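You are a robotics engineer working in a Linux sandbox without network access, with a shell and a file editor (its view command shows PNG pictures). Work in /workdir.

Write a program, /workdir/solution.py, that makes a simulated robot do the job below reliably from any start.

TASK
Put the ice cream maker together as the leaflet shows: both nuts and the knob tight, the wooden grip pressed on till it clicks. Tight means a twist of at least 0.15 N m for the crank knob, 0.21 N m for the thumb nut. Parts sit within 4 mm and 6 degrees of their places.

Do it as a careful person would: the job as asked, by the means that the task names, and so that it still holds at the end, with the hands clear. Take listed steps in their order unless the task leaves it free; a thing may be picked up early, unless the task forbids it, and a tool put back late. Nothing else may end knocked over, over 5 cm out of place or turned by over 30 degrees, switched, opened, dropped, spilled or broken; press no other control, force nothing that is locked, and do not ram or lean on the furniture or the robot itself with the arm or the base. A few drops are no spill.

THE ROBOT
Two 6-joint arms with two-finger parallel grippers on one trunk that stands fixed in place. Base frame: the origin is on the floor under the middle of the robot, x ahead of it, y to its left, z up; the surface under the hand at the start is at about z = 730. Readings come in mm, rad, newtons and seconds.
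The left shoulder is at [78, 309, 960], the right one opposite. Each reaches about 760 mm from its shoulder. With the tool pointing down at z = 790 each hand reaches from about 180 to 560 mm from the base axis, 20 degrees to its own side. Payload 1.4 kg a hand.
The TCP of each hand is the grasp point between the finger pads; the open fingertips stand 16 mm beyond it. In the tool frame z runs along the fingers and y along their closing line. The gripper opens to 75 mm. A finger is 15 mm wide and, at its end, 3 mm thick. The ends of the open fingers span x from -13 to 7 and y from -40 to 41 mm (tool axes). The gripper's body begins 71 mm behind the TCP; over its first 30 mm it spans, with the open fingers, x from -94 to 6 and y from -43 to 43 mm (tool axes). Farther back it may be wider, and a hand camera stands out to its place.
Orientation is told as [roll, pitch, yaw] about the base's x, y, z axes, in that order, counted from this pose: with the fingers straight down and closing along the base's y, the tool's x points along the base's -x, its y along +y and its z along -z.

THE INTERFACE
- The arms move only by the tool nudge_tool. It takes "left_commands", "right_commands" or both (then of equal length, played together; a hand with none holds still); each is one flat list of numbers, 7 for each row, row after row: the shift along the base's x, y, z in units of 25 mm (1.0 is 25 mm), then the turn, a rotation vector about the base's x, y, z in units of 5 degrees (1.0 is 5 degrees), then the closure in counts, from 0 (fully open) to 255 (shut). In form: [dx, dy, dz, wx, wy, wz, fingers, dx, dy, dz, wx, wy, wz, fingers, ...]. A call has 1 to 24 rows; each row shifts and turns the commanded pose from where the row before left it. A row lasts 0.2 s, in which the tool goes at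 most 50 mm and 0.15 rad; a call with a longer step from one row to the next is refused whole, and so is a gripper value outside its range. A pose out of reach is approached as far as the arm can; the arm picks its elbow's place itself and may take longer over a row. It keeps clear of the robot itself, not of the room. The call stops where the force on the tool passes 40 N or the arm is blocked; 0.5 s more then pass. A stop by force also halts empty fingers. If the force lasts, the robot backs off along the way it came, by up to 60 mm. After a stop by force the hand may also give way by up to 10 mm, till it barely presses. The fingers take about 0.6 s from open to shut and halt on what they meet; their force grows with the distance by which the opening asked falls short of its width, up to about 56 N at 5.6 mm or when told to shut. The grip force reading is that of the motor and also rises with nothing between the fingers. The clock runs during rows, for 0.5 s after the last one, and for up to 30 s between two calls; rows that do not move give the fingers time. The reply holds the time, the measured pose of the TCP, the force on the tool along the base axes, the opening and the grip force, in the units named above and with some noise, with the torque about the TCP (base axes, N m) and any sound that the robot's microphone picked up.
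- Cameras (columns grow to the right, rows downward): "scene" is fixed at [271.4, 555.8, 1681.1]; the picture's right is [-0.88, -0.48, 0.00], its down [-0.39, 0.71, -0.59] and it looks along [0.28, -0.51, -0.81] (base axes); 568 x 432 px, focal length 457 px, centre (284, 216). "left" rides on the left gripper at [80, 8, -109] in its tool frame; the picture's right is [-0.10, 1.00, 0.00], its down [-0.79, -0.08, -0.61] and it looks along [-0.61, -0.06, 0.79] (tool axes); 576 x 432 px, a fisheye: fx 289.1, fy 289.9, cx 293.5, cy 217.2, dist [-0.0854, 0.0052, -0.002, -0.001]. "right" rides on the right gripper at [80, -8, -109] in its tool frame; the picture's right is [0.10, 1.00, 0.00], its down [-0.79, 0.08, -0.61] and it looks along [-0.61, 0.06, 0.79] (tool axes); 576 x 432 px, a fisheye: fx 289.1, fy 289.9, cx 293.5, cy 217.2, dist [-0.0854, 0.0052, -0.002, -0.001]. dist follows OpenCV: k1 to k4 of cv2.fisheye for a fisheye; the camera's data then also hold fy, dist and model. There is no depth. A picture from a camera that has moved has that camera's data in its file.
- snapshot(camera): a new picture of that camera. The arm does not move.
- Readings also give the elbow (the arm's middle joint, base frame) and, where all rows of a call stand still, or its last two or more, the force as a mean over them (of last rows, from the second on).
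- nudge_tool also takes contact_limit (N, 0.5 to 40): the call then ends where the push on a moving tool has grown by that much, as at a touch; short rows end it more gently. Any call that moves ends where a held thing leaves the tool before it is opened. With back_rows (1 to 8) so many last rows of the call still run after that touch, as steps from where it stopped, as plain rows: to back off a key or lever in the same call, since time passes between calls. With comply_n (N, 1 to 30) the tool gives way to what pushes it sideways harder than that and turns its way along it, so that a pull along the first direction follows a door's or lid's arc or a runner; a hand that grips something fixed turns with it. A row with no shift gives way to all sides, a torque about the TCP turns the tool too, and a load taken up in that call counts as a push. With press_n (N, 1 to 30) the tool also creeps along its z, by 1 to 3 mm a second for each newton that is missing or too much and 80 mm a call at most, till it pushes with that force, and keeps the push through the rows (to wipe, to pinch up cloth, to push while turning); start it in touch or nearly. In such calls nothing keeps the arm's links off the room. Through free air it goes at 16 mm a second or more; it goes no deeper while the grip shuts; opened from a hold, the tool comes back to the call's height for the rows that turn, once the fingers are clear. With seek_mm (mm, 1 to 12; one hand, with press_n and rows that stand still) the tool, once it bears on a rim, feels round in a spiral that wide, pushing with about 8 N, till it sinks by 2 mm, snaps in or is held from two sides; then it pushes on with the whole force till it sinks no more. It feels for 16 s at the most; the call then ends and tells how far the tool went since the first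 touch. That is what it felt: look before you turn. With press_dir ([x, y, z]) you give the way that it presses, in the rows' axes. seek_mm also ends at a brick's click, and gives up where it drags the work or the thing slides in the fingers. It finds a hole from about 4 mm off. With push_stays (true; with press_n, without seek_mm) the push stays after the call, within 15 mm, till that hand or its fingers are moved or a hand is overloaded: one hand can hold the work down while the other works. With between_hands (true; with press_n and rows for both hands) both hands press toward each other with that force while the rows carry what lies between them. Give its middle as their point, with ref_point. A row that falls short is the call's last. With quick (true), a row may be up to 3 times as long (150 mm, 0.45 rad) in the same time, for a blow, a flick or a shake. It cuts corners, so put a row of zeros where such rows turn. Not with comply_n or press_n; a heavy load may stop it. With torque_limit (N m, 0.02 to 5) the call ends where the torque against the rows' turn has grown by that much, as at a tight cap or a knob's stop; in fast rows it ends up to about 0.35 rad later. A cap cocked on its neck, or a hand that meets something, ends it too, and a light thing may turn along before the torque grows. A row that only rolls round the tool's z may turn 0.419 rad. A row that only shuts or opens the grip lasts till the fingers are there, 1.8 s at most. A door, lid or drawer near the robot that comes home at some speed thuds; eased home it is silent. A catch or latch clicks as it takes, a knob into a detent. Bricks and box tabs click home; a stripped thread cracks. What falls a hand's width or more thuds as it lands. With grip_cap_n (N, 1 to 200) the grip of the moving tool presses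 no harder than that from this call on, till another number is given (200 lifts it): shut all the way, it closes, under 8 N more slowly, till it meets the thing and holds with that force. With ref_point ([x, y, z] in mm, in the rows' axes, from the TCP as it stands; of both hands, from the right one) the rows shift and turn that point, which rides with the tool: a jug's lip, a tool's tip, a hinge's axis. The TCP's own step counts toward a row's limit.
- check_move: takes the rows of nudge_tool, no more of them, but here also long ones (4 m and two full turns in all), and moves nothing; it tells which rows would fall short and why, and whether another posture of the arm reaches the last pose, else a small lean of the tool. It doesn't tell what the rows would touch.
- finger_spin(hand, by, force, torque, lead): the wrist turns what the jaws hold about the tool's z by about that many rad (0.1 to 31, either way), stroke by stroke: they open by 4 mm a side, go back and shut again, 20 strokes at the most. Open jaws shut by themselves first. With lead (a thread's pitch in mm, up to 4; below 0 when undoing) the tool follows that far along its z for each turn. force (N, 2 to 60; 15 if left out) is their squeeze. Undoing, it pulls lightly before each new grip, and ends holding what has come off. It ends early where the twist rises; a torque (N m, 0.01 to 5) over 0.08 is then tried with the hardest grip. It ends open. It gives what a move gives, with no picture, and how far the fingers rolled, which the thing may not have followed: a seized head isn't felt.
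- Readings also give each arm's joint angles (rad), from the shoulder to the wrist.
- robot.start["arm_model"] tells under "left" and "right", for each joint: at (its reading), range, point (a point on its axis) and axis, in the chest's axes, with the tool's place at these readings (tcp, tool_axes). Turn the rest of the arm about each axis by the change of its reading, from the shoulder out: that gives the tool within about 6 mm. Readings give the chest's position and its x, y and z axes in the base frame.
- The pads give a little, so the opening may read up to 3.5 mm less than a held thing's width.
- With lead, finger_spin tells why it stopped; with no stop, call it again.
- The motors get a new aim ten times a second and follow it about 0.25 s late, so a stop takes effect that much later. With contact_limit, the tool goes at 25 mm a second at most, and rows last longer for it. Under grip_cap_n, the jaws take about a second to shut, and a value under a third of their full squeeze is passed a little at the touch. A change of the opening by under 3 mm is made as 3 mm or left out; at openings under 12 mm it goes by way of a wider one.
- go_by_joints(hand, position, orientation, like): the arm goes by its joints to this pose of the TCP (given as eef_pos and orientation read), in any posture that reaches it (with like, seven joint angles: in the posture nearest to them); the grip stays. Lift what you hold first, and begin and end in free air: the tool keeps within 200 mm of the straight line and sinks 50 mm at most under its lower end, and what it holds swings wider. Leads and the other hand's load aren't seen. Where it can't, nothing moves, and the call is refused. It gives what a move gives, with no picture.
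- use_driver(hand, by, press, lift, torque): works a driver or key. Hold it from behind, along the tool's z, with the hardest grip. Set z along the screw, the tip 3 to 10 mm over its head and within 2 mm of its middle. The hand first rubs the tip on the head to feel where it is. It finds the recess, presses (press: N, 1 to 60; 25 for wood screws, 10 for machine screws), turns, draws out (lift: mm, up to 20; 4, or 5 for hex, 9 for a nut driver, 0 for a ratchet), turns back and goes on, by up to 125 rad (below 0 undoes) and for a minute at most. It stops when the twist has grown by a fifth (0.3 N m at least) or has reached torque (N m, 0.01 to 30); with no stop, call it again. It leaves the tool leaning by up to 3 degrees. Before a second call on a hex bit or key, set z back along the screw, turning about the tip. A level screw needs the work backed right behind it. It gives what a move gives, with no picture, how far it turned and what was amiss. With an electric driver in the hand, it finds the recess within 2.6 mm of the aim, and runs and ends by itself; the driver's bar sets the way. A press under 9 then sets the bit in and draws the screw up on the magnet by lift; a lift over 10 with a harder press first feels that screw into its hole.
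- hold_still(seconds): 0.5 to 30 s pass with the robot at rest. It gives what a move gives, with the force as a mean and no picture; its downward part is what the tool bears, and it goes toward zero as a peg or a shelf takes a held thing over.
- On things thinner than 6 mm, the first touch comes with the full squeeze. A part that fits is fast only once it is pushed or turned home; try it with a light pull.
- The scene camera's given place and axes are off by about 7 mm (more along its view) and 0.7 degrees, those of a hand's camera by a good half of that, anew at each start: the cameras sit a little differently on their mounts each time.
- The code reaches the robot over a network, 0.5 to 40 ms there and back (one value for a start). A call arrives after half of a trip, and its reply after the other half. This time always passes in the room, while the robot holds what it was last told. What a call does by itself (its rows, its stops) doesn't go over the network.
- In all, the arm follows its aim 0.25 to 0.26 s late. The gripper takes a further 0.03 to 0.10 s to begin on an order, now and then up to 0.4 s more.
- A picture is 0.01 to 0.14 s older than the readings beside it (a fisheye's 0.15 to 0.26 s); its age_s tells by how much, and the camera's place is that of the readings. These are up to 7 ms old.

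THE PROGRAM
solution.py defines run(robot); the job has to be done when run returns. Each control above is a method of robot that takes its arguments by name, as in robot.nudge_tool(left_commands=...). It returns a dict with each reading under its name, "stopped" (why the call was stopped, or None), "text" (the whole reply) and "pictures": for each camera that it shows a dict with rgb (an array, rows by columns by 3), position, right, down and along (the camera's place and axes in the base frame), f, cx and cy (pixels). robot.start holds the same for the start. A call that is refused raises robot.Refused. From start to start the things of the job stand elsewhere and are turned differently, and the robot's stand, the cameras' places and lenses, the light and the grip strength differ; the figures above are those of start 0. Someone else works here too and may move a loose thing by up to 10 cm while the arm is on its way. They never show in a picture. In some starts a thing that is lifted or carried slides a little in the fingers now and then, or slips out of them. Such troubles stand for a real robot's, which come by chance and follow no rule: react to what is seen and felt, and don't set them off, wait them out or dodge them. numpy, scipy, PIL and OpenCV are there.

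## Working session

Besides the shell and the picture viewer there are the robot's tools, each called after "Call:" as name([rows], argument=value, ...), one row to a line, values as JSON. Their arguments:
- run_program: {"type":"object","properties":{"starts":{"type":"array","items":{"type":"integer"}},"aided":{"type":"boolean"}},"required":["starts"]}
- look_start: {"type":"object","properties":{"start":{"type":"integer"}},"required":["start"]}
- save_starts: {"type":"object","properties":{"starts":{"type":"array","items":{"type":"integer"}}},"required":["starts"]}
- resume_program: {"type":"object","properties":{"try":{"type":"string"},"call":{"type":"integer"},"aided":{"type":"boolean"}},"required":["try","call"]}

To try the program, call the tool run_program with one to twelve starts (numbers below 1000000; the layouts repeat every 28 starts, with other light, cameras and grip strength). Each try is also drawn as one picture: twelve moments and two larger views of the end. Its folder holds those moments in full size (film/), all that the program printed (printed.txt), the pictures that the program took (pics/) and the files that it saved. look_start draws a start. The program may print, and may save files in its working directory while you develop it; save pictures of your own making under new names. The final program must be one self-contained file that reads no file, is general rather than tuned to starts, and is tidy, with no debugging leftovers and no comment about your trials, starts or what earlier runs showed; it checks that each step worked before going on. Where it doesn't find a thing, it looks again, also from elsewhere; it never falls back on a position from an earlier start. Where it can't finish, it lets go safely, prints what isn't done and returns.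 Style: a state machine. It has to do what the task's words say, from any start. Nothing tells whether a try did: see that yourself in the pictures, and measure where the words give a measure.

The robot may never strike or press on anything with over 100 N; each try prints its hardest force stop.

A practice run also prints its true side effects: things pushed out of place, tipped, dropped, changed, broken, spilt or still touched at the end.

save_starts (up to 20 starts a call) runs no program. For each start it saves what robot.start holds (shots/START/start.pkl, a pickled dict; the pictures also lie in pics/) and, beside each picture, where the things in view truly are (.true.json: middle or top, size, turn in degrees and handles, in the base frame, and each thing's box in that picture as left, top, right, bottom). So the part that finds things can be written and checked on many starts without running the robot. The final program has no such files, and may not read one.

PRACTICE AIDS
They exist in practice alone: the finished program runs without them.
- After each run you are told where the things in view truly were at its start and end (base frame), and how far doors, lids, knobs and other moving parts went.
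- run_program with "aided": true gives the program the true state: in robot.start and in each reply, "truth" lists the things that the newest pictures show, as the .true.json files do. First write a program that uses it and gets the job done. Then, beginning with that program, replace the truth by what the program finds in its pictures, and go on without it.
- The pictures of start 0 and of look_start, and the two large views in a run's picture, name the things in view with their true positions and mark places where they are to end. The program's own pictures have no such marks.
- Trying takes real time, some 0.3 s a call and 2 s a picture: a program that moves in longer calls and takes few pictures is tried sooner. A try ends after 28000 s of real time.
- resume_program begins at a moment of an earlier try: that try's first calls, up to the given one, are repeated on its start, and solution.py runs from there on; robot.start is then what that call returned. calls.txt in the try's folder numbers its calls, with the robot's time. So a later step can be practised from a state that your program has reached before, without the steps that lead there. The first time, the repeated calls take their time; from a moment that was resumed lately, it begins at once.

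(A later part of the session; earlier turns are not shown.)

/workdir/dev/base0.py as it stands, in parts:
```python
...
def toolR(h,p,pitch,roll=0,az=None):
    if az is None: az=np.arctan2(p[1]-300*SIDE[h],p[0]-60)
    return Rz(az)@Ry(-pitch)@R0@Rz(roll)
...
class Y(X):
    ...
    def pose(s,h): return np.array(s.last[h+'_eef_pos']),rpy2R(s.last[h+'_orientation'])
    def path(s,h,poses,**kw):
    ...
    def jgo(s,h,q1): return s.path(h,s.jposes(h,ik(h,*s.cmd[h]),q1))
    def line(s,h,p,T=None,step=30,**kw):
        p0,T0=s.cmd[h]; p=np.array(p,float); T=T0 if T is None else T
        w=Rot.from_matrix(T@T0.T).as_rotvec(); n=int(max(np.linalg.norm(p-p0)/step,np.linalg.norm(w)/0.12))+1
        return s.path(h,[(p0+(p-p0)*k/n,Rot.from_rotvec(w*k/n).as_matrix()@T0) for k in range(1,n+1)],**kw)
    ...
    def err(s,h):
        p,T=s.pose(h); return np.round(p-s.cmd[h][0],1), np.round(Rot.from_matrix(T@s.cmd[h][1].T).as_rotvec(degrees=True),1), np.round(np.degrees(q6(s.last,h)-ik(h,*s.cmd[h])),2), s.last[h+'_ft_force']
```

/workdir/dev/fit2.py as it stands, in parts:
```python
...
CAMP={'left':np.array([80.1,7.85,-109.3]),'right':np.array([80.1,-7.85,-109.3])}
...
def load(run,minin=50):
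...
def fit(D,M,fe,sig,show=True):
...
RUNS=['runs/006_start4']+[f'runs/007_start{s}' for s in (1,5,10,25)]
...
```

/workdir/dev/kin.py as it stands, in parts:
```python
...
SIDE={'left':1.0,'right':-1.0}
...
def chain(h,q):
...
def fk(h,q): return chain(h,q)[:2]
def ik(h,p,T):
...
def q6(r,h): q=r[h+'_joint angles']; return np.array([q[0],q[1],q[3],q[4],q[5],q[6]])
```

View /workdir/v/a.png

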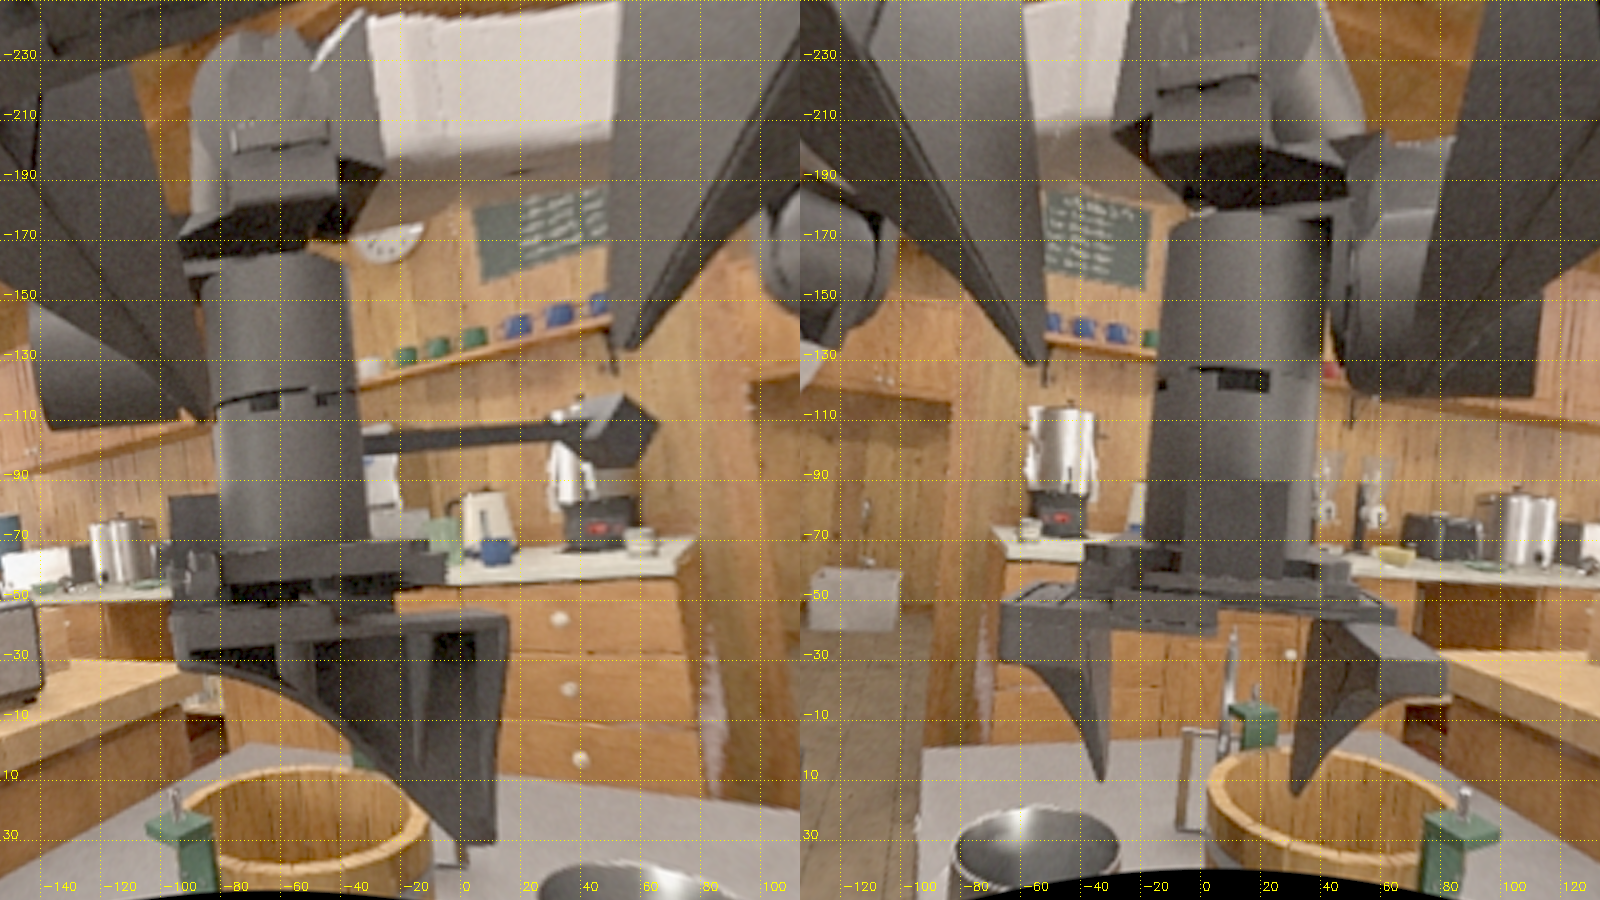

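View /workdir/v/b.png

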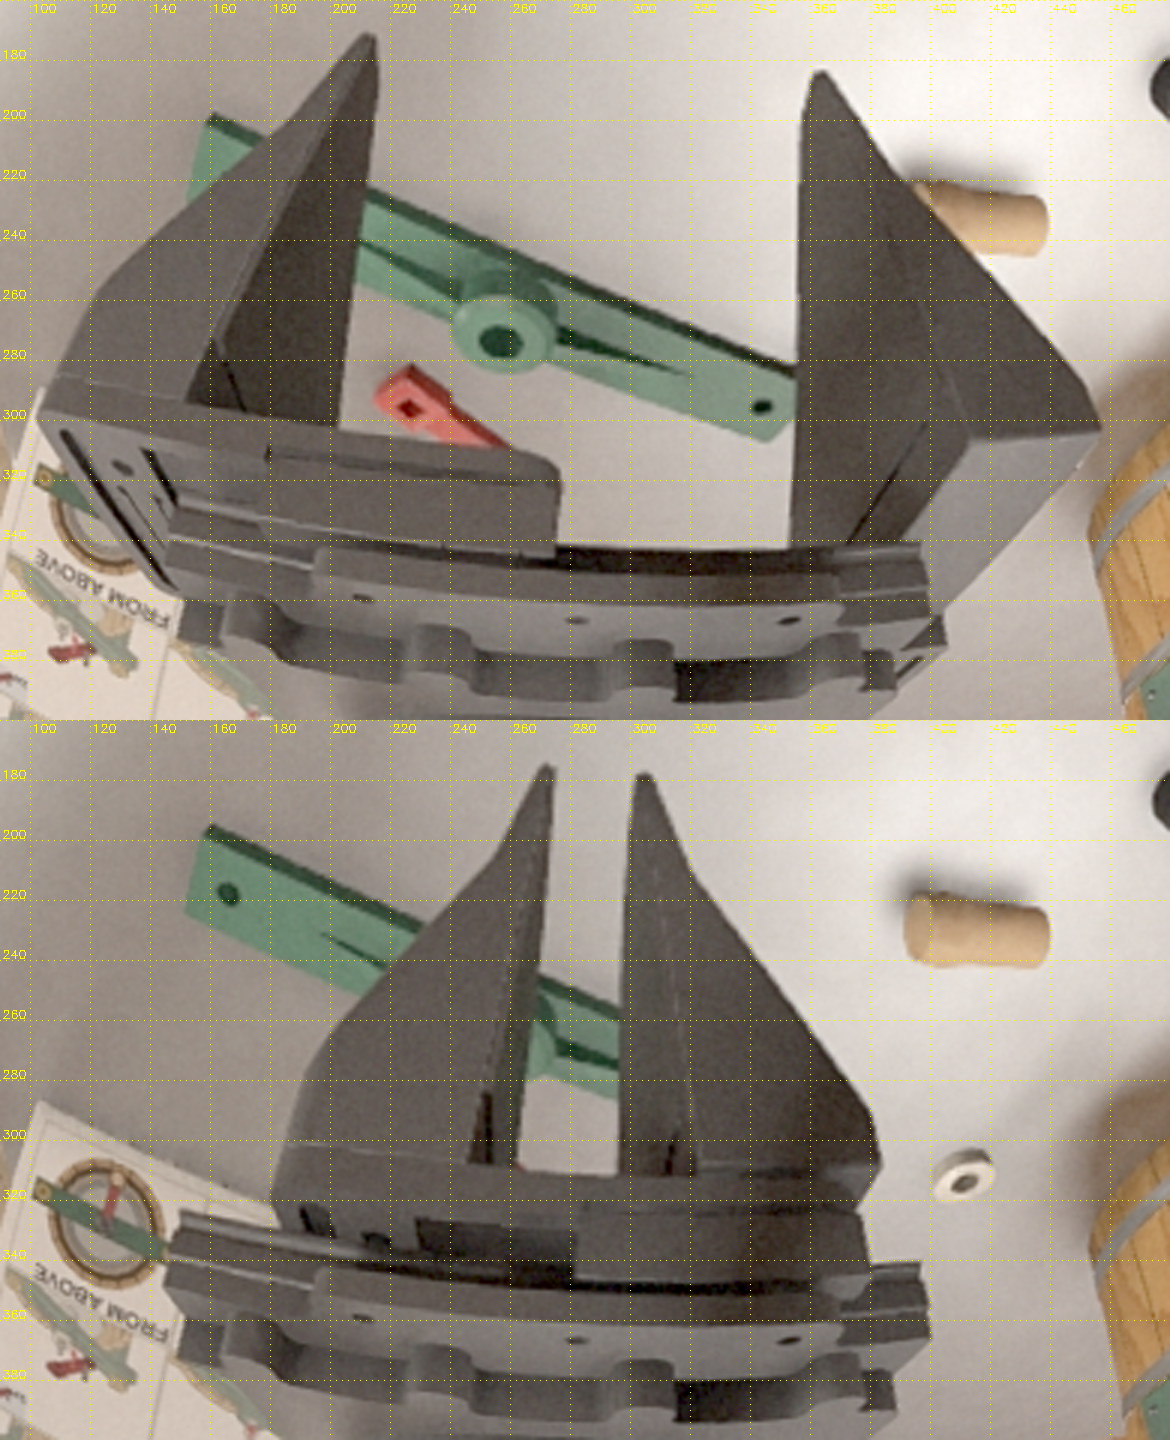

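```bash
cd /workdir; cat > dev/e5.py <<'EOF'
def run(robot):
    np.set_printoptions(precision=2,suppress=True,linewidth=200)
    try: print(open('/workdir/dev/kin.py').read()[:30])
    except Exception as e: print('read',e)
    x=Y(robot); h='right'; out=[]
    x.jgo('left',ik('left',np.array([250,500,1000.]),toolR('left',[250,500],0)))
    def meas(): return (ik(h,*x.pose(h))+q6(x.last,h))/2
    for p,pitch in [([400,-300,930],0),([520,-250,1050],0.7)]:
        p=np.array(p,float); q0=ik(h,p,toolR(h,p,pitch)); x.jgo(h,q0); a=0; rec=[]
        for d in [0.15]*12+[-0.15]*24+[0.15]*20:
            a+=d; x.path(h,[fk(h,q0+np.radians(a))]); rec.append(np.r_[a,np.degrees(meas()-q0)])
        for k in range(4):
            x.last=robot.hold_still(seconds=2); rec.append(np.r_[a,np.degrees(meas()-q0)])
        out.append(np.array(rec))
        rng=np.random.default_rng(0)
        for rep in (1,2):
          for k in range(4):
            q1=q0+rng.uniform(-.05,.05,6); x.jgo(h,q1); e0=np.degrees(meas()-q1)
            A=np.array([1.2,1.5,1.5,1.5,1.2,1.2]); n=24//rep
            x.path(h,[fk(h,q1+np.radians(A*(1-0.8*i/(n-2))*(-1)**i*(i<n-1))) for i in range(n) for _ in range(rep)])
            print(rep,e0,np.degrees(meas()-q1),x.err(h)[0])
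    pickle.dump(out,open('fr.pkl','wb'))
EOF
cat dev/kin.py dev/base0.py dev/e5.py > solution.py
```

```text
(no output)
```

Call:
run_program(starts=[2,5])

```text
start 2: the program crashed; ended at 56 s after 64 calls; force stops 0; side effects: none; picture: runs/009_start2/film.png
truly, at the start (base frame, mm): wooden tub middle [537.0, 237.0, 830.0], turned 100.0 degrees; cream can middle [319.0, 215.0, 802.0], turned -81.0 degrees; dasher middle [551.0, 471.0, 842.0], turned 153.0 degrees; can lid middle [316.0, 394.0, 744.0], turned -65.0 degrees; top frame middle [535.0, -184.0, 744.0], turned -96.0 degrees; white bushing middle [557.0, 38.0, 734.0], turned -13.0 degrees; crank middle [617.0, -175.0, 748.0], turned 62.0 degrees; thumb nut middle [306.0, 48.0, 737.0], turned -93.0 degrees; thumb nut middle [321.0, -227.0, 737.0], turned -152.0 degrees; crank knob middle [362.0, 8.0, 739.0], turned -100.0 degrees; wooden grip middle [439.0, -49.0, 742.0], turned 104.0 degrees
truly, at the end (base frame, mm): wooden tub middle [537.0, 237.0, 830.0], turned 100.0 degrees; cream can middle [319.0, 215.0, 802.0], turned -81.0 degrees; dasher middle [551.0, 471.0, 842.0], turned 153.0 degrees; can lid middle [316.0, 394.0, 744.0], turned -65.0 degrees; top frame middle [535.0, -184.0, 744.0], turned -96.0 degrees; white bushing middle [557.0, 38.0, 734.0], turned -13.0 degrees; crank middle [617.0, -175.0, 748.0], turned 62.0 degrees; thumb nut middle [306.0, 48.0, 737.0], turned -93.0 degrees; thumb nut middle [321.0, -227.0, 737.0], turned -152.0 degrees; crank knob middle [362.0, 8.0, 739.0], turned -100.0 degrees; wooden grip middle [439.0, -49.0, 742.0], turned 104.0 degrees; leaflet middle [809.0, -193.0, 863.0], turned -92.0 degrees
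import numpy as np
from scipy.
Traceback (most recent call last):
  File "solution.py", line 122, in run
    x.path(h,[fk(h,q1+np.radians(A*(1-0.8*i/(n-2))*(-1)**i*(i<n-1))) for i in range(n) for _ in range(rep)])
    ~~~~~~^^^^^^^^^^^^^^^^^^^^^^^^^^^^^^^^^^^^^^^^^^^^^^^^^^^^^^^^^^^^^^^^^^^^^^^^^^^^^^^^^^^^^^^^^^^^^^^^^^
  File "solution.py", line 81, in path
    s.last=s.r.nudge_tool(**{h+'_commands':[float(v) for r in rows[k:k+24] for v in r]},**kw)
           ~~~~~~~~~~~~~~^^^^^^^^^^^^^^^^^^^^^^^^^^^^^^^^^^^^^^^^^^^^^^^^^^^^^^^^^^^^^^^^^^^^
Refused: row 2 steps farther than a row can; nothing moved

start 5: the program crashed; ended at 55 s after 64 calls; force stops 0; side effects: none; picture: runs/009_start5/film.png
truly, at the start (base frame, mm): wooden tub middle [529.0, 177.0, 830.0], turned 107.0 degrees; cream can middle [310.0, 203.0, 802.0], turned 17.0 degrees; dasher middle [428.0, 406.0, 842.0], turned -169.0 degrees; can lid middle [283.0, 436.0, 744.0], turned -74.0 degrees; top frame middle [434.0, -390.0, 744.0], turned 171.0 degrees; white bushing middle [259.0, 84.0, 734.0], turned 89.0 degrees; crank middle [325.0, -195.0, 748.0], turned -119.0 degrees; thumb nut middle [518.0, -72.0, 737.0], turned 43.0 degrees; thumb nut middle [465.0, -319.0, 737.0], turned -6.0 degrees; crank knob middle [367.0, -14.0, 739.0], turned -49.0 degrees; wooden grip middle [304.0, -290.0, 742.0], turned -30.0 degrees
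truly, at the end (base frame, mm): wooden tub middle [529.0, 177.0, 830.0], turned 107.0 degrees; cream can middle [310.0, 203.0, 802.0], turned 17.0 degrees; dasher middle [428.0, 406.0, 842.0], turned -169.0 degrees; can lid middle [283.0, 436.0, 744.0], turned -74.0 degrees; top frame middle [434.0, -390.0, 744.0], turned 171.0 degrees; white bushing middle [259.0, 84.0, 734.0], turned 89.0 degrees; crank middle [325.0, -195.0, 748.0], turned -119.0 degrees; thumb nut middle [518.0, -72.0, 737.0], turned 43.0 degrees; thumb nut middle [465.0, -319.0, 737.0], turned -6.0 degrees; crank knob middle [367.0, -14.0, 739.0], turned -49.0 degrees; wooden grip middle [304.0, -290.0, 742.0], turned -30.0 degrees; leaflet middle [710.0, -259.0, 863.0], turned -88.0 degrees
import numpy as np
from scipy.
Traceback (most recent call last):
  File "solution.py", line 122, in run
    x.path(h,[fk(h,q1+np.radians(A*(1-0.8*i/(n-2))*(-1)**i*(i<n-1))) for i in range(n) for _ in range(rep)])
    ~~~~~~^^^^^^^^^^^^^^^^^^^^^^^^^^^^^^^^^^^^^^^^^^^^^^^^^^^^^^^^^^^^^^^^^^^^^^^^^^^^^^^^^^^^^^^^^^^^^^^^^^
  File "solution.py", line 81, in path
    s.last=s.r.nudge_tool(**{h+'_commands':[float(v) for r in rows[k:k+24] for v in r]},**kw)
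           ~~~~~~~~~~~~~~^^^^^^^^^^^^^^^^^^^^^^^^^^^^^^^^^^^^^^^^^^^^^^^^^^^^^^^^^^^^^^^^^^^^
Refused: row 2 steps farther than a row can; nothing moved
```

```bash
cd /workdir; head -1 runs/009_start2/printed.txt; cat > dev/t.py <<'EOF'
import pickle,cv2,numpy as np
W=np.full((4*270,6*270,3),255,np.uint8); r=0
for s in (2,5):
  for rec in pickle.load(open(f'runs/009_start{s}/fr.pkl','rb')):
    for j in range(6):
        P=np.stack([j*270+135+rec[:,0]*60,r*270+135-rec[:,1+j]*60],1).astype(int)
        cv2.line(W,(j*270+15,r*270+255),(j*270+255,r*270+15),(200,200,200)); cv2.rectangle(W,(j*270,r*270),(j*270+269,r*270+269),(0,0,0))
        cv2.polylines(W,[P],False,(255,0,0)); [cv2.circle(W,tuple(map(int,p)),2,(0,0,255),-1) for p in P]
    r+=1
cv2.imwrite('v/a.png',W)
EOF
python3 dev/t.py
```

```text
import numpy as npTraceback (most recent call last):
  File "/workdir/dev/t.py", line 4, in <module>
    for rec in pickle.load(open(f'runs/009_start{s}/fr.pkl','rb')):
                           ~~~~^^^^^^^^^^^^^^^^^^^^^^^^^^^^^^^^^^
FileNotFoundError: [Errno 2] No such file or directory: 'runs/009_start2/fr.pkl'
```

View /workdir/v/a.png

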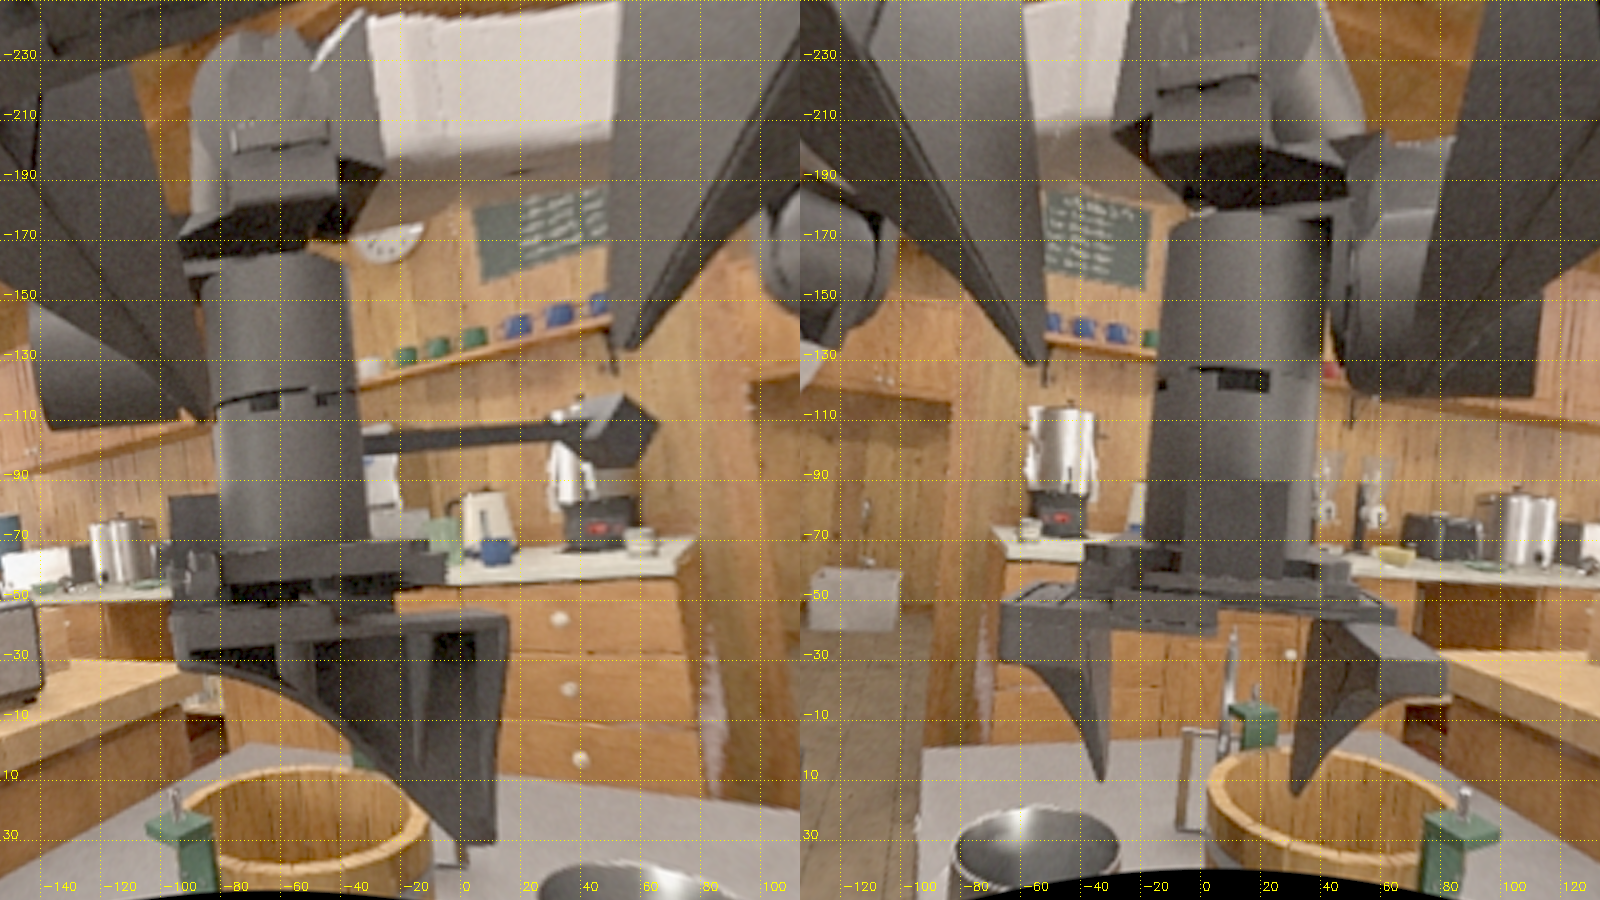

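```bash
cd /workdir; sed -i 's/A=np.array(\[1.2,1.5,1.5,1.5,1.2,1.2\])/A=np.array([1.2,1.5,-1.5,1.5,1.2,1.2])/; /open(.\/workdir/d; /except Exception/d' dev/e5.py; cat dev/kin.py dev/base0.py dev/e5.py > solution.py
```

```text
(no output)
```

Call:
run_program(starts=[2,5], aided=true)

```text
start 2: the program ran to its end; ended at 206 s after 155 calls; force stops 0; side effects: none; picture: runs/010_start2/film.png
truly, at the start (base frame, mm): wooden tub middle [537.0, 237.0, 830.0], turned 100.0 degrees; cream can middle [319.0, 215.0, 802.0], turned -81.0 degrees; dasher middle [551.0, 471.0, 842.0], turned 153.0 degrees; can lid middle [316.0, 394.0, 744.0], turned -65.0 degrees; top frame middle [535.0, -184.0, 744.0], turned -96.0 degrees; white bushing middle [557.0, 38.0, 734.0], turned -13.0 degrees; crank middle [617.0, -175.0, 748.0], turned 62.0 degrees; thumb nut middle [306.0, 48.0, 737.0], turned -93.0 degrees; thumb nut middle [321.0, -227.0, 737.0], turned -152.0 degrees; crank knob middle [362.0, 8.0, 739.0], turned -100.0 degrees; wooden grip middle [439.0, -49.0, 742.0], turned 104.0 degrees
truly, at the end (base frame, mm): wooden tub middle [537.0, 237.0, 830.0], turned 100.0 degrees; cream can middle [319.0, 215.0, 802.0], turned -81.0 degrees; dasher middle [551.0, 471.0, 842.0], turned 153.0 degrees; can lid middle [316.0, 394.0, 744.0], turned -65.0 degrees; top frame middle [535.0, -184.0, 744.0], turned -96.0 degrees; white bushing middle [557.0, 38.0, 734.0], turned -13.0 degrees; crank middle [617.0, -175.0, 748.0], turned 62.0 degrees; thumb nut middle [306.0, 48.0, 737.0], turned -93.0 degrees; thumb nut middle [321.0, -227.0, 737.0], turned -152.0 degrees; crank knob middle [362.0, 8.0, 739.0], turned -100.0 degrees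; wooden grip middle [439.0, -49.0, 742.0], turned 104.0 degrees; leaflet middle [809.0, -193.0, 863.0], turned -92.0 degrees
1 [-0.09  1.33  0.21  0.71 -0.77 -0.58] [ 0.01  0.18 -0.21  0.32  0.14 -0.09] [-0.6 -0.6 -0.2]
1 [ 0.05 -0.47 -0.74 -0.44  0.08  0.3 ] [ 0.07  0.04  0.31 -0.14  0.19  0.13] [-0.8 -0.1 -1.1]
1 [-0.22  1.11 -0.58  1.08 -0.13 -0.39] [ 0.04  0.23 -0.16  0.16  0.11  0.05] [-0.1 -0.2 -0.6]
1 [ 0.09 -0.69  0.62  0.26  0.54 -0.29] [ 0.06  0.25 -0.06 -0.08  0.14  0.19] [ 0.6  0.1 -1.3]
2 [-0.17  0.3   0.14 -0.92 -0.12  0.03] [ 0.01 -0.07  0.21  0.07  0.13  0.15] [-1.2 -0.2 -0.4]
2 [-0.11 -0.06  0.37  0.72  0.78  0.68] [ 0.01  0.39 -0.42  0.35  0.05  0.18] [ 0.4  0.1 -0.3]
2 [ 0.37 -0.03 -1.46  1.01 -0.12  0.11] [ 0.09  0.37  0.09 -0.23  0.09  0.17] [ 0.2  0.5 -2.5]
2 [ 0.15  1.11  0.12 -0.1   0.76 -0.01] [ 0.05  0.4  -0.21  0.02  0.1  -0.14] [ 0.5 -0.  -1.3]
1 [ 0.21  1.43  0.01  0.86 -0.49 -0.19] [ 0.    0.23 -0.21  0.22 -0.09  0.04] [ 0.2  0.2 -1. ]
1 [ 0.06 -1.01 -0.01 -0.8  -0.1   0.18] [-0.13  0.37 -0.2   0.04 -0.11  0.06] [ 0.9 -0.7 -1.7]
1 [-0.32  1.24 -0.51  0.77 -0.28 -0.34] [-0.03  0.49 -0.11 -0.07  0.12  0.17] [ 1.6 -0.1 -3. ]
1 [ 0.15 -0.85  1.29 -0.14  0.44 -0.33] [-0.06  0.15  0.18 -0.17  0.02 -0.05] [ 0.4 -0.5 -2.2]
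2 [-0.15  0.35 -0.66 -0.66 -0.06  0.02] [-0.25  0.47 -0.52  0.51 -0.13 -0.27] [ 0.4 -1.5 -0.9]
2 [-0.32  0.24  0.79  0.72  0.61  0.37] [-0.09  0.29 -0.07 -0.01 -0.16 -0.1 ] [ 0.7 -0.4 -1.8]
2 [ 0.2  -0.11 -1.12  0.82 -0.26 -0.11] [ 0.09  0.48 -0.3   0.21  0.28 -0.09] [ 0.7  0.1 -2.2]
2 [-0.33  1.78 -0.65 -0.06  0.76 -0.58] [-0.15  0.15  0.12 -0.04 -0.18  0.08] [ 0.2 -0.4 -1.8]

start 5: the program ran to its end; ended at 206 s after 155 calls; force stops 0; side effects: none; picture: runs/010_start5/film.png
truly, at the start (base frame, mm): wooden tub middle [529.0, 177.0, 830.0], turned 107.0 degrees; cream can middle [310.0, 203.0, 802.0], turned 17.0 degrees; dasher middle [428.0, 406.0, 842.0], turned -169.0 degrees; can lid middle [283.0, 436.0, 744.0], turned -74.0 degrees; top frame middle [434.0, -390.0, 744.0], turned 171.0 degrees; white bushing middle [259.0, 84.0, 734.0], turned 89.0 degrees; crank middle [325.0, -195.0, 748.0], turned -119.0 degrees; thumb nut middle [518.0, -72.0, 737.0], turned 43.0 degrees; thumb nut middle [465.0, -319.0, 737.0], turned -6.0 degrees; crank knob middle [367.0, -14.0, 739.0], turned -49.0 degrees; wooden grip middle [304.0, -290.0, 742.0], turned -30.0 degrees
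truly, at the end (base frame, mm): wooden tub middle [529.0, 177.0, 830.0], turned 107.0 degrees; cream can middle [310.0, 203.0, 802.0], turned 17.0 degrees; dasher middle [428.0, 406.0, 842.0], turned -169.0 degrees; can lid middle [283.0, 436.0, 744.0], turned -74.0 degrees; top frame middle [434.0, -390.0, 744.0], turned 171.0 degrees; white bushing middle [259.0, 84.0, 734.0], turned 89.0 degrees; crank middle [325.0, -195.0, 748.0], turned -119.0 degrees; thumb nut middle [518.0, -72.0, 737.0], turned 43.0 degrees; thumb nut middle [465.0, -319.0, 737.0], turned -6.0 degrees; crank knob middle [367.0, -14.0, 739.0], turned -49.0 degrees; wooden grip middle [304.0, -290.0, 742.0], turned -30.0 degrees; leaflet middle [710.0, -259.0, 863.0], turned -88.0 degrees
1 [ 0.2   1.09  0.13  0.55 -0.4  -0.07] [ 0.09  0.23 -0.04 -0.04 -0.02  0.05] [ 0.2  0.4 -1.3]
1 [ 0.3  -0.59 -0.22 -0.23  0.01  0.46] [ 0.08  0.07  0.03  0.08 -0.12 -0.06] [-0.4  0.7 -0.4]
1 [-0.02  0.9  -0.27  0.31 -0.3  -0.16] [ 0.08  0.17  0.05  0.12 -0.03  0.08] [-0.7  0.7 -1.1]
1 [ 0.17 -0.69  0.47  0.23  0.31 -0.33] [ 0.14  0.11  0.08  0.02  0.01 -0.07] [-0.5  0.6 -1. ]
2 [-0.17  0.33 -0.5  -0.28 -0.12  0.03] [ 0.05  0.26 -0.11  0.11  0.05  0.02] [-0.1  0.2 -1.1]
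2 [-0.13  0.28  0.41  0.55  0.46  0.4 ] [ 0.13  0.19  0.06 -0.13  0.14  0.17] [ 0.1  0.6 -1.5]
2 [ 0.29 -0.62 -0.58  0.61 -0.15  0.08] [ 0.09  0.   -0.1   0.18  0.17  0.12] [-0.4  0.2  0.5]
2 [-0.27  1.11  0.51 -0.41  0.36 -0.12] [-0.02 -0.    0.29  0.   -0.04 -0.04] [-1.4 -0.  -0.9]
1 [ 0.09  1.25  0.33  1.01 -0.24 -0.19] [-0.01  0.19  0.03  0.05  0.07  0.03] [ 0.3 -0.3 -1.7]
1 [ 0.17 -0.7  -0.65 -0.36  0.2   0.36] [-0.03  0.18 -0.12  0.12 -0.14 -0.09] [-0.1 -0.2 -1.1]
1 [-0.25  1.   -0.37  0.6  -0.35 -0.3 ] [-0.08  0.32  0.13 -0.2  -0.03  0.03] [ 1.1 -0.5 -2.8]
1 [ 0.24 -0.43  0.07  0.29  0.37 -0.26] [-0.02  0.28 -0.16  0.04  0.09  0.07] [ 0.8 -0.1 -1.4]
2 [-0.16  0.43 -0.43 -0.88 -0.01  0.02] [-0.01  0.31 -0.45  0.31  0.09  0.09] [ 0.7 -0.1  0. ]
2 [-0.29  0.21  0.7   0.3   0.41  0.1 ] [ 0.09  0.12 -0.32  0.06  0.12 -0.  ] [0.7 0.5 0.8]
2 [ 0.28 -0.38 -0.86  0.78  0.03  0.04] [ 0.05  0.27  0.06 -0.13  0.06 -0.07] [ 0.6  0.3 -2.2]
2 [-0.14  1.15  0.4  -0.65  0.56 -0.29] [-0.02  0.45 -0.26  0.14 -0.09 -0.13] [ 1.   0.2 -2.2]
```

```bash
cd /workdir; sed -i 's/009_/010_/' dev/t.py; python3 dev/t.py
```

```text
(no output)
```

View /workdir/v/a.png

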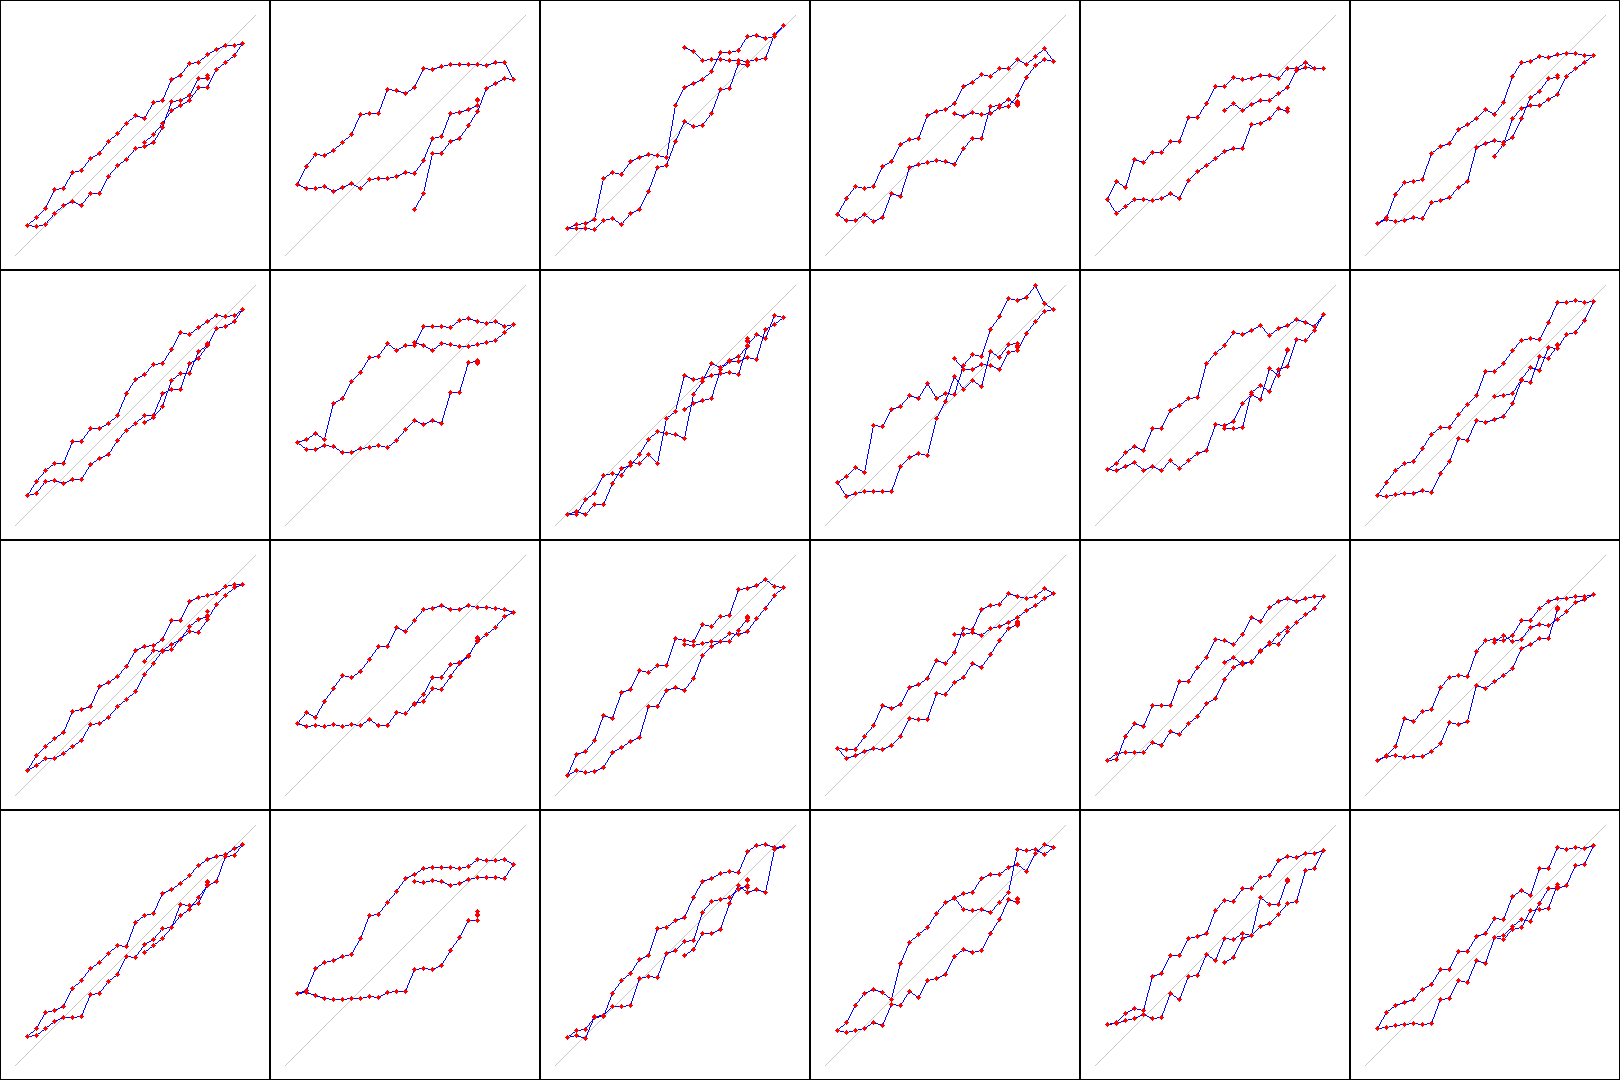

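```bash
cd /workdir; cat > dev/t.py <<'EOF'
import sys; sys.path.insert(0,'/workdir/dev')
from fit2 import *
for run in RUNS: print(pickle.load(open(run+'/sfm.pkl','rb'))['K'].ravel())
DD=[]
for run in RUNS:
    D,M=load(run,80); D=[o for o in D if abs(o['err']).max()<0.06]; DD.append((D,M))
def trial(name,extra,sig):
    # shared coefficients by alternating
    c=np.zeros(len(sig))
    for it in range(5):
        A=[];b=[];E=[]
        for D,M in DD:
            for o in D: o.setdefault('q0',o['q'].copy()); o['F']=extra(o); o['q']=o['q0']+o['F']@c/57.3
            fit(D,M,lambda o:np.eye(6),[3]*6,False)
            for h in SIDE:
                S=[o for o in D if o['h']==h]; Fm=np.mean([o['F'] for o in S],0)
                for o in S:
                    p,T,P,Ax=chain(h,o['q']); cc=p+T@CAMP[h]; Jq=np.vstack([np.cross(Ax,cc-P).T/57.3,Ax.T]); w=1/np.array([.6,.6,.6,.1,.1,.1]); w=w/np.sqrt(1+((o['e']*w)**2).mean()/2)
                    A.append((Jq@(o['F']-Fm))*w[:,None]); b.append(o['e']*w); E.append(np.r_[o['e'],o['dq']])
        A=np.vstack(A);b=np.hstack(b); P=np.diag(1/np.array(sig)**2); c+=1.3*np.linalg.solve(A.T@A+P,A.T@b-P@c)
    print(name,1.48*np.median(abs(np.array(E)),0),'\n   ',c)
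I=np.eye(6)
trial('none',lambda o:np.zeros((6,1)),[1])
trial('g',lambda o:np.diag(o['g'])[:,1:5],[1]*4)
trial('g+dir',lambda o:np.hstack([np.diag(o['g'])[:,1:5],np.diag(np.tanh(o['err']/0.003))]),[1]*10)
for g0 in (0.02,0.05,0.15):
  trial(f'g+dir+play{g0}',lambda o:np.hstack([np.diag(o['g'])[:,1:5],np.diag(np.tanh(o['g']/g0))[:,3:5],np.diag(np.tanh(o['err']/0.003)*(1-np.tanh(o['g']/g0)**2))[:,[0,3,4,5]]]),[1]*10)
EOF
python3 dev/t.py
```

```text
[ 0.34  0.61  0.54 -0.11  0.37  0.49  0.42 -0.07]
[ 0.36  0.91  0.39 -0.15  0.58  0.42 -0.08 -0.14]
[ 1.16  0.74  0.58 -0.38  0.27  0.9   0.78  0.2 ]
[ 0.55  0.68  0.93 -0.09  0.07  0.72  0.38  0.07]
[ 0.7   0.48  0.53 -0.38  0.55  1.08  0.11 -0.1 ]
none [0.51 0.77 0.62 0.13 0.14 0.2  0.18 0.14 0.19 0.21 0.2  0.12] 
    [0.]
g [0.48 0.67 0.52 0.1  0.08 0.2  0.17 0.1  0.15 0.18 0.14 0.1 ] 
    [ 0.04 -0.    0.42  1.18]
g+dir [0.39 0.53 0.43 0.09 0.08 0.08 0.1  0.11 0.13 0.16 0.13 0.09] 
    [ 0.05 -0.01  0.41  1.    0.16  0.03  0.    0.02  0.08  0.07]
g+dir+play0.02 [0.37 0.52 0.49 0.1  0.09 0.08 0.1  0.1  0.13 0.15 0.12 0.09] 
    [ 0.04 -0.    0.39  0.82  0.14  0.09  0.16  0.26  0.09  0.07]
g+dir+play0.05 [0.38 0.53 0.49 0.09 0.09 0.07 0.1  0.1  0.13 0.16 0.13 0.08] 
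    [ 0.04 -0.    0.37  0.71  0.15  0.11  0.16  0.14  0.08  0.07]
g+dir+play0.15 [0.39 0.53 0.51 0.09 0.09 0.08 0.1  0.1  0.13 0.17 0.13 0.09] 
    [ 0.04 -0.    0.33  0.19  0.17  0.24  0.16  0.05  0.07  0.07]
```

```bash
mkdir -p /workdir/dev/src; cd /workdir; cat > dev/src/10_geometry.py <<'EOF'
"""Puts the ice cream maker together as its leaflet shows.

The arms first calibrate themselves from the pictures of their hand cameras.
A state machine then fits one part after another. Each part is found in the
pictures, measured again in the fingers and checked in its place.

Units are mm, rad, N and s. A pose is a 4 x 4 matrix in the base frame.
"""
import itertools
from dataclasses import dataclass, field

import cv2
import numpy as np
from scipy import ndimage, sparse
from scipy.sparse.csgraph import connected_components
from scipy.spatial import ConvexHull
from scipy.spatial.transform import Rotation

TABLE = 730.0
UP = np.array([0.0, 0.0, 1.0])
DEG = np.pi / 180


class Setback(Exception):
    """A step did not work out."""


# ---------------------------------------------------------------- geometry

def vec(*values):
    return np.array(values, float)


def length(v):
    return np.linalg.norm(v, axis=-1)


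def unit(v):
    return v / np.maximum(length(v), 1e-9)[..., None]


def wrap(angle, period=2 * np.pi):
    return (angle + period / 2) % period - period / 2


def heading(angle):
    return vec(np.cos(angle), np.sin(angle), 0)


def bearing(v):
    return np.arctan2(v[1], v[0])


def rot_x(a):
    c, s = np.cos(a), np.sin(a)
    return np.array([[1, 0, 0], [0, c, -s], [0, s, c]])


def rot_y(a):
    c, s = np.cos(a), np.sin(a)
    return np.array([[c, 0, s], [0, 1, 0], [-s, 0, c]])


def rot_z(a):
    c, s = np.cos(a), np.sin(a)
    return np.array([[c, -s, 0], [s, c, 0], [0, 0, 1]])


def rot(rotation_vector):
    return cv2.Rodrigues(np.array(rotation_vector, float))[0]


def rotation_vector(matrix):
    return Rotation.from_matrix(matrix).as_rotvec()


def skew(v):
    """The matrices of the cross product with v."""
    return np.cross(np.eye(3), v[..., None, :])


def pose(position=(0, 0, 0), rotation=np.eye(3)):
    T = np.eye(4)
    T[:3, :3], T[:3, 3] = rotation, position
    return T


def inverse(T):
    return pose(-T[:3, 3] @ T[:3, :3], T[:3, :3].T)


def apply(T, points):
    return np.asarray(points, float) @ T[:3, :3].T + T[:3, 3]


def moved(T, shift=(0, 0, 0), turn=(0, 0, 0)):
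    """T shifted, and turned about its own origin, in the base's axes."""
    return pose(T[:3, 3] + shift, rot(turn) @ T[:3, :3])


def raised(T, height):
    return moved(T, UP * height)


def difference(goal, now):
    """The shift and the turn that bring the pose now to the goal."""
    return goal[:3, 3] - now[:3, 3], rotation_vector(goal[:3, :3] @ now[:3, :3].T)


def upright(position, yaw=0.0):
    return pose(position, rot_z(yaw))


def yaw_of(T):
    return bearing(T[:3, 0])


def tilt_of(T):
    return np.arccos(np.clip(T[2, 2], -1, 1))


def apart(a, b):
    """The level distance between two poses."""
    return length(a[:2, 3] - b[:2, 3])


FINGERS_DOWN = np.diag([-1.0, 1.0, -1.0])


def tool_axes(yaw, lean=0.0):
    """Fingers that point down and lean towards yaw, closing across it."""
    return rot_z(yaw) @ rot_y(-lean) @ FINGERS_DOWN


# -------------------------------------------------------------- kinematics

JOINT_LOW = vec(-2.583, -1.536, 0.035, -1.536, 0.035, -2.059)
JOINT_HIGH = vec(3.019, 2.059, 3.054, 1.536, 3.107, 2.059)
UPPER_ARM, WRIST_LINK = 264.0, 74.0
FOREARM = vec(-60, 0, 245)
WRIST_TO_TCP = vec(44, 0, 166.3)


def arm_base(side):
    return vec(60, 300 * side, 960)


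def chain(side, q):
    """The tool's pose, a point on each joint's axis, and these axes."""
    base, turret = arm_base(side), rot_z(-side * q[0])
    shoulder = base + 20 * turret[:, 0]
    elbow = shoulder + UPPER_ARM * (turret @ rot_y(q[1]))[:, 2]
    wrist = elbow + turret @ rot_y(q[1] + q[2]) @ FOREARM
    link = turret @ rot_y(q[1] + q[2] + q[3])
    centre = wrist + WRIST_LINK * link[:, 2]
    hand = link @ rot_x(-side * (q[4] - np.pi / 2)) @ rot_z(-side * q[5])
    points = np.array([base, shoulder, elbow, wrist, centre, centre])
    axes = np.array([-side * UP, *[turret[:, 1]] * 3, -side * link[:, 0], -side * hand[:, 2]])
    return pose(centre + hand @ WRIST_TO_TCP, hand), points, axes


def forward(side, q):
    return chain(side, q)[0]


def inverse_kinematics(side, T):
    """The joint angles with the elbow up, or None beyond the arm's length."""
    centre = apply(T, -WRIST_TO_TCP) - arm_base(side)
    azimuth = bearing(centre)
    hand = rot_z(-azimuth) @ T[:3, :3]
    pitch = np.arctan2(hand[0, 2], hand[2, 2]) % (2 * np.pi)
    swing = -np.arcsin(np.clip(hand[1, 2], -1, 1))
    roll = bearing((rot_x(-swing) @ rot_y(-pitch) @ hand)[:, 0])
    out = np.hypot(*centre[:2]) - 20 - WRIST_LINK * np.sin(pitch)
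    up = centre[2] - WRIST_LINK * np.cos(pitch)
    fore = np.hypot(FOREARM[0], FOREARM[2])
    cosine = (out ** 2 + up ** 2 - UPPER_ARM ** 2 - fore ** 2) / (2 * UPPER_ARM * fore)
    if abs(cosine) > 1:
        return None
    bend = np.arccos(cosine)
    shoulder = np.arctan2(out, up) - np.arctan2(fore * np.sin(bend), UPPER_ARM + fore * cosine)
    elbow = bend + np.arctan2(-FOREARM[0], FOREARM[2])
    return vec(-side * azimuth, shoulder, elbow, pitch - shoulder - elbow,
               np.pi / 2 - side * swing, -side * roll)


def sag(side, q, lag=np.zeros(6)):
    """How far the links stand from the motors by flex and by the gears' play."""
    T, points, axes = chain(side, q)
    centres = np.array([points[1], *(points[1:4] + points[2:5]) / 2, points[4],
                        apply(T, (-44, 0, -100))])
    weights = 9.81e-3 * vec(0, 1.2, 1.0, 0.4, 0.35, 0.7)
    carried = np.cumsum(weights[::-1])[::-1]
    lever = np.cumsum((weights[:, None] * centres)[::-1], 0)[::-1] - carried[:, None] * points
    torque = lever[:, 0] * axes[:, 1] - lever[:, 1] * axes[:, 0]
    loaded = np.tanh(torque / 0.05)
    return DEG * (vec(0, 0.04, 0, 0.37, 0.7, 0) * torque + vec(0, 0, 0, 0.15, 0.11, 0) * loaded
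                  + vec(0.16, 0, 0, 0.14, 0.08, 0.07) * np.tanh(lag / 0.003) * (1 - loaded ** 2))


def nominal_mount(side):
    """The hand camera's pose in the tool frame: x right, y down, z along."""
    along = unit(vec(-0.61, -0.06 * side, 0.79))
    down = unit(np.cross(along, vec(-0.1 * side, 1, 0)))
    return pose((80.1, 7.85 * side, -109.3), np.column_stack([np.cross(down, along), down, along]))
EOF
python3 - <<'EOF'
import sys,pickle; sys.path.insert(0,'/workdir/dev')
exec(open('/workdir/dev/src/10_geometry.py').read())
import fit2, sfm
np.set_printoptions(precision=4,suppress=True)
D,M=fit2.load('/workdir/runs/006_start4')
for h,s in (('left',1),('right',-1)):
    print(M[h].as_matrix().T, np.degrees(rotation_vector(M[h].as_matrix()@nominal_mount(s)[:3,:3].T)))
o=D[3]; print(o['g'], sag(-1,o['q'])/DEG, inverse_kinematics(-1,forward(-1,o['q']))-o['q']); print(skew(vec(1,2,3))@vec(4,5,7),np.cross(vec(1,2,3),vec(4,5,7)))
EOF
```

```text
[[-0.0982  0.9952  0.0005]
 [-0.7877 -0.0774 -0.6112]
 [-0.6082 -0.0604  0.7914]] [ 0.0629  0.1349 -0.0399]
[[ 0.0969  0.9953  0.0004]
 [-0.7877  0.077  -0.6112]
 [-0.6083  0.0589  0.7915]] [-0.0076  0.1335  0.1132]
[0.     1.9323 5.2848 1.0279 0.0247 0.    ] [0.     0.0773 0.     0.5303 0.0676 0.    ] [ 0. -0.  0.  0.  0.  0.]
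[-1.  5. -3.] [-1.  5. -3.]
```

Call:
save_starts(starts=[28,29,30,31,32,33,34,35,36,37,38,39,40,41,42,43,44,45,46,47])

```text
shots/28: start.pkl, pics/000_scene.true.json, pics/000_right.true.json, pics/000_left.true.json
shots/29: start.pkl, pics/000_scene.true.json, pics/000_right.true.json, pics/000_left.true.json
shots/30: start.pkl, pics/000_scene.true.json, pics/000_right.true.json, pics/000_left.true.json
shots/31: start.pkl, pics/000_scene.true.json, pics/000_right.true.json, pics/000_left.true.json
shots/32: start.pkl, pics/000_scene.true.json, pics/000_right.true.json, pics/000_left.true.json
shots/33: start.pkl, pics/000_scene.true.json, pics/000_right.true.json, pics/000_left.true.json
shots/34: start.pkl, pics/000_scene.true.json, pics/000_right.true.json, pics/000_left.true.json
shots/35: start.pkl, pics/000_scene.true.json, pics/000_right.true.json, pics/000_left.true.json
shots/36: start.pkl, pics/000_scene.true.json, pics/000_right.true.json, pics/000_left.true.json
shots/37: start.pkl, pics/000_scene.true.json, pics/000_right.true.json, pics/000_left.true.json
shots/38: start.pkl, pics/000_scene.true.json, pics/000_right.true.json, pics/000_left.true.json
shots/39: start.pkl, pics/000_scene.true.json, pics/000_right.true.json, pics/000_left.true.json
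shots/40: start.pkl, pics/000_scene.true.json, pics/000_right.true.json, pics/000_left.true.json
shots/41: start.pkl, pics/000_scene.true.json, pics/000_right.true.json, pics/000_left.true.json
shots/42: start.pkl, pics/000_scene.true.json, pics/000_right.true.json, pics/000_left.true.json
shots/43: start.pkl, pics/000_scene.true.json, pics/000_right.true.json, pics/000_left.true.json
shots/44: start.pkl, pics/000_scene.true.json, pics/000_right.true.json, pics/000_left.true.json
shots/45: start.pkl, pics/000_scene.true.json, pics/000_right.true.json, pics/000_left.true.json
shots/46: start.pkl, pics/000_scene.true.json, pics/000_right.true.json, pics/000_left.true.json
shots/47: start.pkl, pics/000_scene.true.json, pics/000_right.true.json, pics/000_left.true.json
```

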